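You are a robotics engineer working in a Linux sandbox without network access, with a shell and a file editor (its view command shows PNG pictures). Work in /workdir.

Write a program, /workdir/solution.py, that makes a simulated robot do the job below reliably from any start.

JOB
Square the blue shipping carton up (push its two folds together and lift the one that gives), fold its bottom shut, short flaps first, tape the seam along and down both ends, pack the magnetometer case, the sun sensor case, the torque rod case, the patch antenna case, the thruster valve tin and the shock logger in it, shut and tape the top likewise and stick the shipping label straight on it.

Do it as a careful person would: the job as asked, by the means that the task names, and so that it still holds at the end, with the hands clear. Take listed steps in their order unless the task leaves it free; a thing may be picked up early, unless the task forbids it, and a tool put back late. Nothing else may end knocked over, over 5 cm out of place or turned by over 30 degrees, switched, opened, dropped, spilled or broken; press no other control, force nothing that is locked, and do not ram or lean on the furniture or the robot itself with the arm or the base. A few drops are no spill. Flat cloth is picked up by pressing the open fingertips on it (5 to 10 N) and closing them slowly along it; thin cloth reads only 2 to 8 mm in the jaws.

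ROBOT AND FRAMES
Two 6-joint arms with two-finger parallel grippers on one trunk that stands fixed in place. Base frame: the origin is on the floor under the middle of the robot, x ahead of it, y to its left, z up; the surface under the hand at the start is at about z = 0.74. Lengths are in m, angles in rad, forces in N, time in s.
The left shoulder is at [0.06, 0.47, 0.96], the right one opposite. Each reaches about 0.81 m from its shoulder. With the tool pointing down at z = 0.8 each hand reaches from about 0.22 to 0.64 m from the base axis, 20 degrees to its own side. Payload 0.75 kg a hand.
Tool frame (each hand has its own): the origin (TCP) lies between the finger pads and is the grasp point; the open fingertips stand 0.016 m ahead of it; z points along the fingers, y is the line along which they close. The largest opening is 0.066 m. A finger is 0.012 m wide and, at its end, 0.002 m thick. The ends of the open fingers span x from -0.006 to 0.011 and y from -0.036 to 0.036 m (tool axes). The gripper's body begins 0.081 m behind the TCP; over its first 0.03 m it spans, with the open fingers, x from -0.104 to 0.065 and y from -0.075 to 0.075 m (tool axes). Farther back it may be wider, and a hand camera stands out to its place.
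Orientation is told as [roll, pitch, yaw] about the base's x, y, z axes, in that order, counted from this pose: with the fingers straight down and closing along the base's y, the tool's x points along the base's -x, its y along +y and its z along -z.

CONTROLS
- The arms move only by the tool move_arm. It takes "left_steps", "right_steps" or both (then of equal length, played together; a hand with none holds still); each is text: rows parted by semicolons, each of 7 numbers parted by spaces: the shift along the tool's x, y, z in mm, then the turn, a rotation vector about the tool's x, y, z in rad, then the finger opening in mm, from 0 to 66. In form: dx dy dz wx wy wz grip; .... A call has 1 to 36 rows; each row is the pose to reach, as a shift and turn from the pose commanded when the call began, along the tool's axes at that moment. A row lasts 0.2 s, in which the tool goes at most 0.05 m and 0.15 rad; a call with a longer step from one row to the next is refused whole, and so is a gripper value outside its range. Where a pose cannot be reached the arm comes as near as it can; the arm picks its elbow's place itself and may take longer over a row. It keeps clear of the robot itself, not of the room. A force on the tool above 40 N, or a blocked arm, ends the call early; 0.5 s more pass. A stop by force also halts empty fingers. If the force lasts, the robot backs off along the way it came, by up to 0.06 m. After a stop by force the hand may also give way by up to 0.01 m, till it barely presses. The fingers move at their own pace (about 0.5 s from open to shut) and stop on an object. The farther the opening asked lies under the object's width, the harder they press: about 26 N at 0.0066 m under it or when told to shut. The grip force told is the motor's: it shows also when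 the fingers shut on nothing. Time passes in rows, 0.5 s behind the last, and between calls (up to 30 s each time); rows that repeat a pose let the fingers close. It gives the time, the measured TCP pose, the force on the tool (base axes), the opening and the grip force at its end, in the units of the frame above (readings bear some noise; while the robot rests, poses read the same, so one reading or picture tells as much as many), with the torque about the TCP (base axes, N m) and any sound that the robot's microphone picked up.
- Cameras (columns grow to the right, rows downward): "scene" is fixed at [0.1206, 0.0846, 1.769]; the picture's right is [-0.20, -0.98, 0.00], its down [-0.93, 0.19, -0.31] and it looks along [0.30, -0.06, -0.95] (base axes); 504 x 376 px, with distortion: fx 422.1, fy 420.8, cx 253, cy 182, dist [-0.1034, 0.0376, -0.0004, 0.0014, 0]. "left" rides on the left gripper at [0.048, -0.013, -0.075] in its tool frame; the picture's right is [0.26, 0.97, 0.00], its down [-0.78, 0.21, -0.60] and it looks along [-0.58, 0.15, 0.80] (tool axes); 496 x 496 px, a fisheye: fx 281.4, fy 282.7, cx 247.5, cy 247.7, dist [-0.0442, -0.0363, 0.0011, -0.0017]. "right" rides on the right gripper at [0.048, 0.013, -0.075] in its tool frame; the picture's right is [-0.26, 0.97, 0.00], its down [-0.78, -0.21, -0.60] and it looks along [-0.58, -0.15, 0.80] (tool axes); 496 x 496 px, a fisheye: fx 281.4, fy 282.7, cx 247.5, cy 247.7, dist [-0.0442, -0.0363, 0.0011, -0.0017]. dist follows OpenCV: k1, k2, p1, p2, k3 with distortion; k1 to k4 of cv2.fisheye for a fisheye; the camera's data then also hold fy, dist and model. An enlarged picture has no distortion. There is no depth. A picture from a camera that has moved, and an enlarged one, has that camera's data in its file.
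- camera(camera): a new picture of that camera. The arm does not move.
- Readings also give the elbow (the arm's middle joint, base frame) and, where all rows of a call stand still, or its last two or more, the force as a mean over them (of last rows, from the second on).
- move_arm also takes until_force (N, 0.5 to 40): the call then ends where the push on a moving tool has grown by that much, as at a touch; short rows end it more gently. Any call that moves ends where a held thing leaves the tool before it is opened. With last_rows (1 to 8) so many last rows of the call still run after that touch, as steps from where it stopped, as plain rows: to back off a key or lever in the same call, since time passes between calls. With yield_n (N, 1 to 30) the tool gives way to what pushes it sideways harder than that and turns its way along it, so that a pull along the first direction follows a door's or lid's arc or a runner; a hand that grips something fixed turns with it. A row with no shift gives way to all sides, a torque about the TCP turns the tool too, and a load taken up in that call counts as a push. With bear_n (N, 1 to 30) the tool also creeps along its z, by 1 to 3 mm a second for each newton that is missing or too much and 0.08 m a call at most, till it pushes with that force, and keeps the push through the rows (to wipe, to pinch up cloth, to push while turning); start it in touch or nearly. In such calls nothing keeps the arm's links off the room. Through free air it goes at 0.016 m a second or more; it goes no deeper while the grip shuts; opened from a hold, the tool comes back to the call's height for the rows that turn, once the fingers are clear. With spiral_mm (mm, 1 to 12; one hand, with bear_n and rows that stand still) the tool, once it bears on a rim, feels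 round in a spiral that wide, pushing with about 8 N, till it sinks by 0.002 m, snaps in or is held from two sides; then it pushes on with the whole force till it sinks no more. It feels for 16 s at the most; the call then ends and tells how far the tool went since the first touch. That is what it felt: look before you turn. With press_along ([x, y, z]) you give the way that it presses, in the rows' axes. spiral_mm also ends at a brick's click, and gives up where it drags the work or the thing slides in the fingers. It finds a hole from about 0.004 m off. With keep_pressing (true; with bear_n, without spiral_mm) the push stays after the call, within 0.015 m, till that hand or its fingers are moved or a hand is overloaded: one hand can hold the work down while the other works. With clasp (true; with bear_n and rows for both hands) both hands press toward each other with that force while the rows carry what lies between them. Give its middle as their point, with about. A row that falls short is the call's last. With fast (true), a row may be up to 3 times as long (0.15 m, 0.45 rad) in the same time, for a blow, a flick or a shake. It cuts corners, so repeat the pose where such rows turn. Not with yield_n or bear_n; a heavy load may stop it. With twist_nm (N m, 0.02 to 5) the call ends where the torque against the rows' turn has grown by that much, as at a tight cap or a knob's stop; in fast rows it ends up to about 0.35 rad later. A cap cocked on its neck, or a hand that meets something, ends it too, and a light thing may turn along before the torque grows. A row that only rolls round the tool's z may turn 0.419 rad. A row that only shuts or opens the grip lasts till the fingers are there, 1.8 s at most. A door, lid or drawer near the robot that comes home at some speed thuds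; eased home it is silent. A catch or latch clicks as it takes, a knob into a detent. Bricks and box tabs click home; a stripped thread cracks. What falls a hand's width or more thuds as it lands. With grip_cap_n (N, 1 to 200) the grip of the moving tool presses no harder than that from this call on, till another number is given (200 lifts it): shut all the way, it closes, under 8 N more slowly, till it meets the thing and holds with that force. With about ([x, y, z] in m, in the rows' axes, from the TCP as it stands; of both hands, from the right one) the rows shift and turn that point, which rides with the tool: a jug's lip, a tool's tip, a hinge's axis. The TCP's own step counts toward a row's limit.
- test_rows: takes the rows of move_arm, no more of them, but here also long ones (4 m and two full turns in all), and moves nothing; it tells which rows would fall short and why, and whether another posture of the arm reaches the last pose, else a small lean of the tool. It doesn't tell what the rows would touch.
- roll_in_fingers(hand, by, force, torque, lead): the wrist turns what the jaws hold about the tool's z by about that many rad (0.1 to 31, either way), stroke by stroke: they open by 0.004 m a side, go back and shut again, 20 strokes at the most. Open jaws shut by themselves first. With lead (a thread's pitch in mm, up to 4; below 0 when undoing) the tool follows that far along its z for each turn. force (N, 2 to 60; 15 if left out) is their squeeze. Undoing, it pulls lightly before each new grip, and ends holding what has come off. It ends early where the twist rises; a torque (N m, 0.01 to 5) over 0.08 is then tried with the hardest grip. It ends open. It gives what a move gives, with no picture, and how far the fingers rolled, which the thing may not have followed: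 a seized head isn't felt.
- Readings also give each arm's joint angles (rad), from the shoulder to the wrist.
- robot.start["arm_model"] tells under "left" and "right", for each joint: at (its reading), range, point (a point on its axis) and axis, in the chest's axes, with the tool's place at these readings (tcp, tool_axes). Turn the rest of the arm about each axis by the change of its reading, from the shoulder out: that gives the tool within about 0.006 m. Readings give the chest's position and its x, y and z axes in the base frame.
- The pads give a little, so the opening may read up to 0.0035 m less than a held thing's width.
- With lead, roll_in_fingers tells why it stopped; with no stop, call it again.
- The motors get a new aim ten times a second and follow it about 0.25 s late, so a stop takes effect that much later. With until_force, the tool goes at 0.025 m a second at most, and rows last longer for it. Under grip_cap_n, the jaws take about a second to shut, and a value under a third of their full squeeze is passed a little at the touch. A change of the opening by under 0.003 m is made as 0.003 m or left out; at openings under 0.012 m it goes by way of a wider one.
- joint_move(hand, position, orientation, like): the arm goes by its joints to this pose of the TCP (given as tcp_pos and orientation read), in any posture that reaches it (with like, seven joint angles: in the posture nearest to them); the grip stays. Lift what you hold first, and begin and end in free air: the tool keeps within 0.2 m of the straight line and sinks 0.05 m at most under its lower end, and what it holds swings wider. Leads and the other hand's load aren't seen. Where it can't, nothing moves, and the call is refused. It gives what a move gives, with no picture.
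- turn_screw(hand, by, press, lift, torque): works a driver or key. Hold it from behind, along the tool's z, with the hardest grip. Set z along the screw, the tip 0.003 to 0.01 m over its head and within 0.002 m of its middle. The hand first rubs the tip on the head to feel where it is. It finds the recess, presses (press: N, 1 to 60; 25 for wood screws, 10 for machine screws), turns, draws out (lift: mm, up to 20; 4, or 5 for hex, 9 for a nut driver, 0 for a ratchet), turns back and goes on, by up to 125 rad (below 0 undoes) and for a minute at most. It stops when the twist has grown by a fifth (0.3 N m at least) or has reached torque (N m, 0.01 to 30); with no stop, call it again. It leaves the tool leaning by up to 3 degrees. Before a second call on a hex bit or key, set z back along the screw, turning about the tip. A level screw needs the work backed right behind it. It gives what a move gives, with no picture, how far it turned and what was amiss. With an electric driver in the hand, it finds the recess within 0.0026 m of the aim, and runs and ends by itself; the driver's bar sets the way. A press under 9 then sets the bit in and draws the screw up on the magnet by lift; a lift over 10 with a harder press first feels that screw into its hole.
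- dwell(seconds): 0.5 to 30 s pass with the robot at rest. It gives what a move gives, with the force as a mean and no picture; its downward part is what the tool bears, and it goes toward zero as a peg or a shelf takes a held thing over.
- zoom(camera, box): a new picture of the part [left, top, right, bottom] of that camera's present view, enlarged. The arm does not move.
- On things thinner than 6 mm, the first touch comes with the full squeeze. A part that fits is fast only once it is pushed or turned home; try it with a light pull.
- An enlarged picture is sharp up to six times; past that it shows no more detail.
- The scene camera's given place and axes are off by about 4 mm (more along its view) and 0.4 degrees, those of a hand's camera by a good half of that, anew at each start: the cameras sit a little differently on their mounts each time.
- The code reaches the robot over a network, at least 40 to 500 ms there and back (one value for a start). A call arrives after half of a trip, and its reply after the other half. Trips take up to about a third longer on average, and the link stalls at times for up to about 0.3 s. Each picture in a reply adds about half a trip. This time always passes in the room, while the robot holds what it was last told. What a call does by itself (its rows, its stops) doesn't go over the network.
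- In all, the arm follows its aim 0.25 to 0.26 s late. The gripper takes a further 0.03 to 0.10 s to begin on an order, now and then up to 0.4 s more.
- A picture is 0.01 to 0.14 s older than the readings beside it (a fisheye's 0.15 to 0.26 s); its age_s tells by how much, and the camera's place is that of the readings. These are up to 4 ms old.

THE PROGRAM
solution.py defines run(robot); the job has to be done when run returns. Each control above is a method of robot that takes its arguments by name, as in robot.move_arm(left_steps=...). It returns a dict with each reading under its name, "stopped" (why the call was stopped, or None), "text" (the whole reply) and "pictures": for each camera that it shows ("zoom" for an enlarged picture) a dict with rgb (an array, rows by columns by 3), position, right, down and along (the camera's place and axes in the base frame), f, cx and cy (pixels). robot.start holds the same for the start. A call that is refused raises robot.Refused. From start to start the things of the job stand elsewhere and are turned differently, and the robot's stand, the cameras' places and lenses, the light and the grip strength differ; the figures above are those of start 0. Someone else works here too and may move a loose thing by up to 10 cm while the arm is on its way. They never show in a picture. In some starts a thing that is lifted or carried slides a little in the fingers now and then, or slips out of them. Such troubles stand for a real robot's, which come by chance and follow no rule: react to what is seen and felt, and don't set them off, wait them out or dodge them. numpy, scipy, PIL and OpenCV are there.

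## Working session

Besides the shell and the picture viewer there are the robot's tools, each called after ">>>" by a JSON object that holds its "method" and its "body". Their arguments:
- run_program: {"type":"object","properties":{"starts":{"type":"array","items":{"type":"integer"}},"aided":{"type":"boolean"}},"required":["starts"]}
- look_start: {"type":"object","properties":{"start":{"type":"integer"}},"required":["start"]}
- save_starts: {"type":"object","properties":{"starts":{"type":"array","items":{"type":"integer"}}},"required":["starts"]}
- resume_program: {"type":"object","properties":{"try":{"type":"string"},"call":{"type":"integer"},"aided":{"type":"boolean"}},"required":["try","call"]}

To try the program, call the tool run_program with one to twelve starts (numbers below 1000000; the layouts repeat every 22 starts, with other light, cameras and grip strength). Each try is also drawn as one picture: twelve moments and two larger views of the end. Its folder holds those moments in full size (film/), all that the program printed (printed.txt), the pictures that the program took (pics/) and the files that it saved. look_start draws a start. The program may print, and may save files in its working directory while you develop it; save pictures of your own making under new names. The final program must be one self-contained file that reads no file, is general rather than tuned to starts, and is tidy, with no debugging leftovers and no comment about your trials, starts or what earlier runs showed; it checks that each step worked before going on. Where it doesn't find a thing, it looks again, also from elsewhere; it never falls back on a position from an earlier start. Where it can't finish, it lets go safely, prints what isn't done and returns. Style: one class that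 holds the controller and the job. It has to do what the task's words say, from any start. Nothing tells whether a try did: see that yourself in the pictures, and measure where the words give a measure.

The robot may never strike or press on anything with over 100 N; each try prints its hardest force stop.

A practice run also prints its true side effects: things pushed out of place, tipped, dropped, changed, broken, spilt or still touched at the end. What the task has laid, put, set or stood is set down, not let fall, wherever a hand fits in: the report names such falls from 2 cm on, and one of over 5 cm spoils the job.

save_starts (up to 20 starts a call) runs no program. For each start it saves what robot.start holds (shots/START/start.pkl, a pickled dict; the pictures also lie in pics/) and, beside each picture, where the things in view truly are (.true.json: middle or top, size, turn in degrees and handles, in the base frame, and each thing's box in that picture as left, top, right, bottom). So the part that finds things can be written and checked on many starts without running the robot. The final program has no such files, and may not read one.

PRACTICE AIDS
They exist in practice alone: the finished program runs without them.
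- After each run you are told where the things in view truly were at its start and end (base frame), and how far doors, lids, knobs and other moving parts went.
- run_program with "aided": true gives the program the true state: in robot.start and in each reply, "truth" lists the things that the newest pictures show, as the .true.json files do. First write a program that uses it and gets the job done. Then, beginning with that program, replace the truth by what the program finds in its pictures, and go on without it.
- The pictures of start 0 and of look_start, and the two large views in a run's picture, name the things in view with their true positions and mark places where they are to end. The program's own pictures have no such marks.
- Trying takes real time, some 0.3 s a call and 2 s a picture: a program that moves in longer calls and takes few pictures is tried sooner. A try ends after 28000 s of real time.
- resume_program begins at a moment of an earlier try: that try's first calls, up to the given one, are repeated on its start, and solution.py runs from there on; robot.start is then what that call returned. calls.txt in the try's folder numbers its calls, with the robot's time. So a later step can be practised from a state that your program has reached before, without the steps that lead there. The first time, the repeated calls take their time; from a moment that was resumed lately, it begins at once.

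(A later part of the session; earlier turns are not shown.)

View /tmp/a.png

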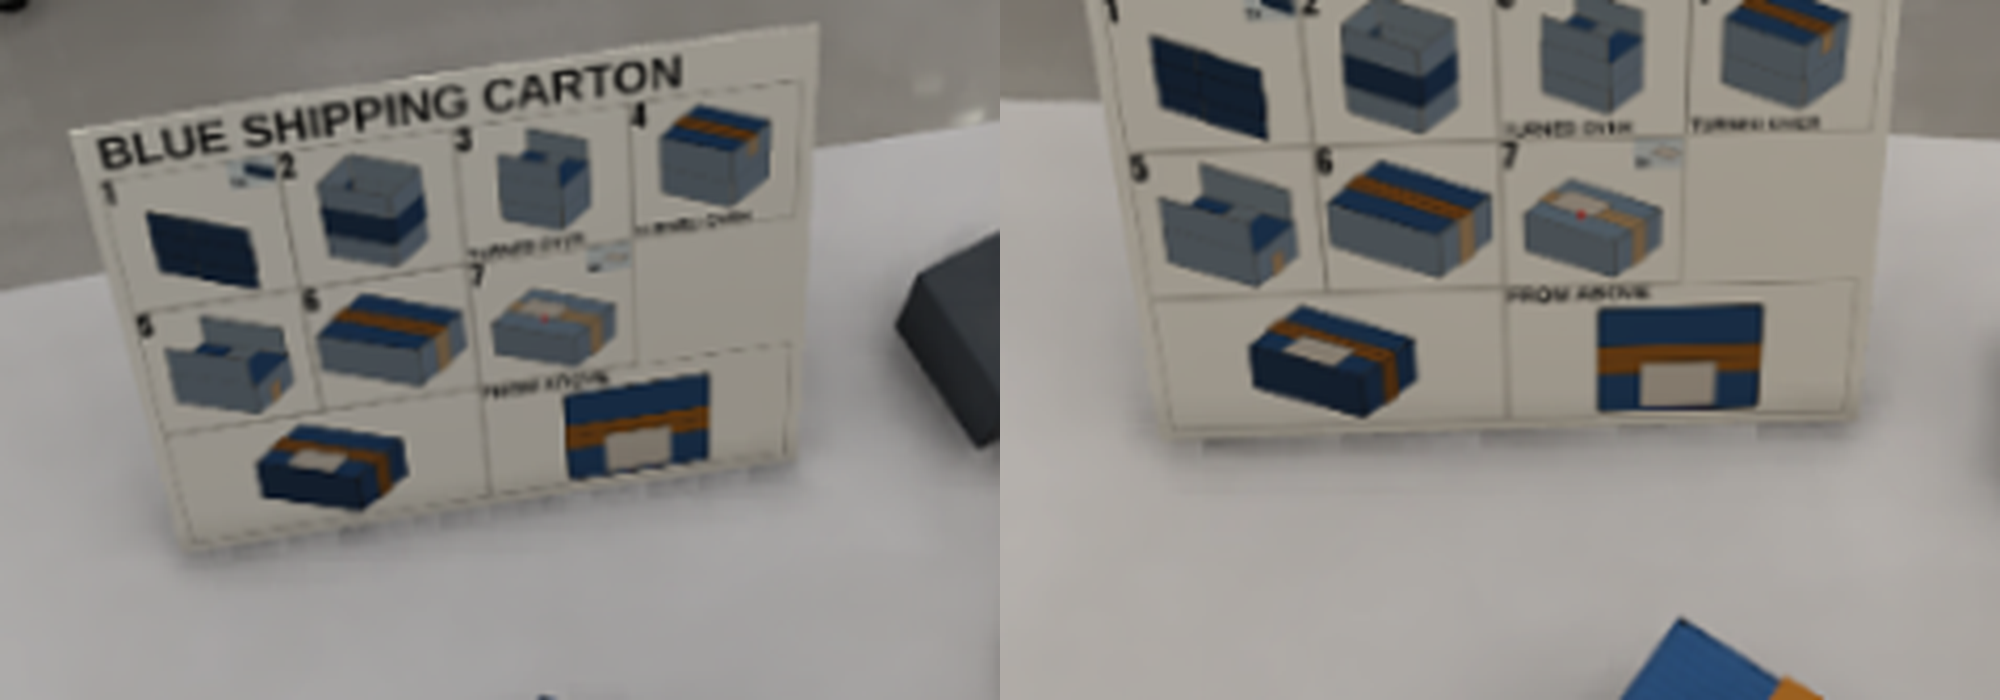

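```bash
cd /workdir/src; cp -r . /workdir/dev/src_before_tidy; cat sub.py; cat dry_more.py; cat dryall.sh; awk 'length>120 {print FILENAME":"FNR": "$0}' [0-8][0-9]_*.py
```

```text
def sub(p,*pairs):
    s=open(p).read()
    for a,b in pairs:
        assert s.count(a)==1,(p,a,s.count(a)); s=s.replace(a,b)
    open(p,'w').write(s)
import textwrap
_SRC=open(os.environ.get('SOL','/workdir/solution.py')).read()
def patch(name,*pairs):
    i=_SRC.index('    def '+name+'('); m=re.search(r'\n(    def |    # ---|\S)',_SRC[i+8:]); src=textwrap.dedent(_SRC[i:i+8+m.start()])
    for a,b in pairs:
        assert a in src,(name,a); src=src.replace(a,b)
    exec(src,globals()); setattr(Packer,name,globals()[name])
patch('lift_fold',(' and span() > LENGTH + WIDTH - 0.015',''),(' and 0.005 < before - span() < 0.024',''))
_roll=Packer.roll
Packer.roll=lambda s,*a,**k:_roll(s,*a,**k) or True
patch('press_roller',('(trails(point + inward * depth) - free > (0.009, 0.0004)).any()','trails(point + inward * depth) is not None and depth > 0.03'))
patch('tear_off',('return (sample','return True or (sample'))
patch('pick',('abs(self.gap(hand) - width) > 0.006','False'))
Packer.gap=lambda s,h:max(s.reading[h+'_finger_gap'],{GUN:0.0216,LABEL:0,None:0}.get(s.holding[h],min(ITEMS.get(s.holding[h],(0,0))[:2])))
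patch('grasp_handle',('abs(self.gap(RIGHT) - 0.022) > 0.004','False'))

Packer.upper_side=Dev.upper_side=lambda s,T: round(T[2,2])
#!/bin/bash
# dryall.sh [starts]: last lines of dry runs
for s in ${@:-0 1 2 3 4 5 6 7 8 9 10 11 12 13 14 15 16 17 18 19}; do echo $s; done | OMP_NUM_THREADS=1 OPENBLAS_NUM_THREADS=1 xargs -P2 -I{} sh -c '/workdir/src/dry.py {} > /tmp/dry/out{}.txt 2>&1'
for s in ${@:-0 1 2 3 4 5 6 7 8 9 10 11 12 13 14 15 16 17 18 19}; do echo "$s: $(grep '^==' /tmp/dry/out$s.txt | tail -1) $(grep -h 'Mishap\|Failed\|Error\|JUMP\|^NOTE' /tmp/dry/out$s.txt | head -${N:-3} | tr '\n' ' ') $(tail -1 /tmp/dry/out$s.txt | cut -c1-16)"; done
05_shapes.py:40:     return pose((*T[:2, 3], like[2, 3]), rot(UP * math.atan2(turn[1, 0] - turn[0, 1], turn[0, 0] + turn[1, 1])) @ like[:3, :3])
05_shapes.py:78: # Its sides are counted from the long one at -y, anticlockwise. Flaps are at 0 when straight and at 90 degrees when shut.
05_shapes.py:82: ACROSS = [(x, y, yaw) for x, yaw in ((0, 90), (0.03, 90), (0, 105), (0, 75), (0.07, 90)) for y in (0, -0.04, 0.04, -0.08, -0.12, -0.16)]
05_shapes.py:83: ASLANT = [(x, y, yaw) for x, yaw in ((0, 145), (0, 135), (0.03, 135), (0.03, 145), (-0.025, 145), (0.03, 125), (0.06, 130))
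10_sight.py:76:     """How far along its normal each pixel is from where the likeness ends (or nan), and whether that place is in sight."""
10_sight.py:93: HUES = {CARTON: (210, 25), GUN: (15, 30), TAPE: (30, 20), MAGNETOMETER: (137, 30), SUN_SENSOR: (48, 12), ROD: (260, 25), LOGGER: (23, 13)}
10_sight.py:101:     """The middles of the grey lids that bear a white label of the tin's size. Shade and mirrorings hide a lid's own edge."""
10_sight.py:152:     """The best few (score, x, y, turn) in an area at which the outline of boxes, turned about a middle, would match a view."""
30_motion.py:48:         self.call("joint_move", hand=hand, position=T[:3, 3].tolist(), like=np.insert(q * JOINT_SIGN[hand], 2, 0).tolist(),
30_motion.py:174:         """A function that tells how far the arm, at some joint angles, keeps from all but the things or the arm named."""
30_motion.py:176:         other = arm_balls(other, PARK[other] if other in but else self.posture(other), self.grip[other], *self.held[other])
40_seeing.py:50:             effect[:, PART["zero", camera]] = effect[:, PART["play", camera]] = np.c_[np.cross(axes, T[:3, 3] - points), axes].T
40_seeing.py:214:         """Find the carton by the best of some guesses at its pose and at the angles of its shear and its upper flaps."""
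40_seeing.py:240:         self.expect(name, pose((*self.where(name)[:2, 3], self.base[name][2, 3]), self.where(name)[:3, :3]), shift, turn)
40_seeing.py:268:                     seen += self.see(CARTON, hand, 0.035) or not self.check_place(CARTON) and self.see(CARTON, hand, 0.035)
40_seeing.py:274:         """Bring hands near a thing, as plan() gives their joint angles and openings, and look whether it is still there."""
50_square.py:48:         tip = (foot - u * (LENGTH / 2 + 0.003 + out) + UP * CARD + WIDTH * (UP * math.sin(rad(angle)) - u * math.cos(rad(angle)))
50_square.py:49:                + depth * (ASTRIDE * math.sin(rad(tilt)) / math.sin(slant) - CARD) * (u * math.cos(slant) - UP * math.sin(slant)))
50_square.py:60:                     + [self.at_fold(hand, angle) for angle in np.linspace(start, end, 13)] + [self.at_fold(hand, end, 0.06, 0.1)]}
50_square.py:65:                 choices = [(along, tilt, skew, drift, height, depth) for tilt in (28, 20) for skew in (0, -25, 25, -45, 45)
50_square.py:66:                            for drift in (drifts if hand == LEFT else self.stance[LEFT][3:4]) for along in (0, 0.035, -0.035)]
50_square.py:80:             force = share * rot(np.cross(UP, u) * rad(angle)) @ (u * inward + UP * np.interp(angle, (2, 90, 135), (0, 6.5, 9)))
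50_square.py:82:                 paths[hand].append(self.pressing(hand, self.at_fold(hand, angle), force if hand == RIGHT else -u * (force @ u)))
50_square.py:100:         self.move({hand: [self.at_fold(hand, start, 0.01, 0.05), self.at_fold(hand, 1, 0.01, 0.003)] for hand in HANDS}, 0.08)
50_square.py:120:         self.move({hand: [self.at_fold(hand, start, 0.012, 0.05), self.at_fold(hand, start, 0.012)] for hand in HANDS}, 0.06)
55_carry.py:16:         return [self.resting(upright((near + x, y, 0), rad(yaw)) @ rolled(roll)) for x, y, yaw in places for roll in rolls or [0]]
55_carry.py:60:             spots = (self.spots(ACROSS, 90, -90), self.ease_of_clasping) if T[2, 2] < -0.5 else (self.spots(ACROSS), *then)
55_carry.py:73:             return [turned(facing(tip, way * math.sin(rad(tilt)) - up * math.cos(rad(tilt)), y=(0, 0, sign)), way * swivel, tip)
55_carry.py:96:             return [pointing(vec(side * along, -side * (WIDTH + CARD) / 2, HINGE[0] + FLAP - 0.035), vec(-side, 0, 0), tilt,
55_carry.py:97:                              y=(0, sign, 0)) for along, tilt in ((0.06, 20), (0.06, 0), *over_short_flap, (0, 0)) for sign in (1, -1)]
60_flaps.py:46:             self.move({hand: [shifted(self.at(hand), out * side + UP * up) for up in (0.006, 0.09)] for hand, side in SIDES}, 0.08)
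60_flaps.py:60:         return T @ pointing(tip, inward, np.interp(angle, (0, 90), (40, 30)), x=(1, 0, 0)) @ pitched(-lean), T[:3, :3] @ onward
60_flaps.py:86:                 leans[hand], q = self.easiest("fold the long flaps", *self.long_flap_search(hand, self.where(CARTON))[:2],
60_flaps.py:97:         if not self.move({hand: [pushing(hand, angle, angle / 15) for angle in range(0, 91, 6)] for hand in HANDS}, 0.06):
60_flaps.py:103:             turning.append((self.pressing(LEFT, shifted(H, UP * OPEN / 2 * t * abs(H[2, 1])), -UP * (6 + 10 * t)), OPEN * t))
65_tape.py:29:             return [backed(self.on_nose(G, degrees), TIP) for degrees in np.linspace(first, min(self.slant(), STEEP), 7)]
65_tape.py:80:                             for by, up in ((-0.012, 0.06), (-0.012, 0.012), (-0.012, 0), (-0.072, -0.012), (-0.06, 0.06))]}
65_tape.py:116:             choices = [(sign, tilt, roll) for roll in (0, 15, -15) for sign in (1, -1) for tilt in (0, 20, -15, 40, -30)]
65_tape.py:210:             poses = self.rolling(self.where(CARTON), *[(along, height, lean * share) for share in np.linspace(1, 0.6, 11)])
65_tape.py:244:         """Tape an end wall from one height to another. The squarer the gun stands on it, the less it pries the fingers."""
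70_pack.py:7:         edges = [e for e in self.boxes(name)[:, 1:].reshape(-1, 3) if abs(e[2]) < 0.002 and 0.009 < math.hypot(*e) < 0.029]
70_pack.py:10:             yield inverse(T) @ facing(tip, -UP, y=edge * sign) @ rolled(roll) @ pitched(pitch), 2 * math.hypot(*edge), pitch
70_pack.py:13:         """The easiest (ease, hand, grasp, joint angles over it); then(hand, grasp) tells how easy it is to go on with it."""
70_pack.py:20:         for hand, pitch in itertools.product(sorted(HANDS, key=lambda hand: math.dist(SHOULDER[hand], T[:3, 3])), PITCHES):
70_pack.py:197:             return (np.abs(apply(inverse(self.where(CARTON)), self.where(name)[:3, 3])[:2]) < vec(LENGTH, WIDTH) / 2 + margin).all()
75_label.py:6:         return L @ pointing(vec(along - LABEL_SIZE[0] / 2, 0, up), vec(1, 0, 0), 90 - pitch, x=(0, 1, 0)) @ pitched(skew)
75_label.py:17:         return self.at_label(self.label_spot(), LABEL_SIZE[0] - math.sqrt(0.01 - height ** 2) - back, height, pitch, self.skew)
75_label.py:20:         return [shifted(self.laying(0.06), UP * 0.03)] + [self.laying(height) for height in (0.06, 0.05, 0.04, 0.03, 0.02, 0.012)]
75_label.py:31:             choices = [(pitch, skew) for skew in filter(can_lay, (0, 15, -15, 22, -30)) for pitch in (35, 42, 28, 50, 22)]
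75_label.py:63:         choice, q = self.easiest("lay the label", itertools.product((30, 50, 70), (40, 50)), paths, CARTON, laden=False, most=0.5)
80_job.py:6:         self.see_carton(self.flaps(), *[(a, 88, b, 88) for a, b in ((0, 0), (48, 48), (90, 48), (48, 90))], (0, 0, 0, 0))
```

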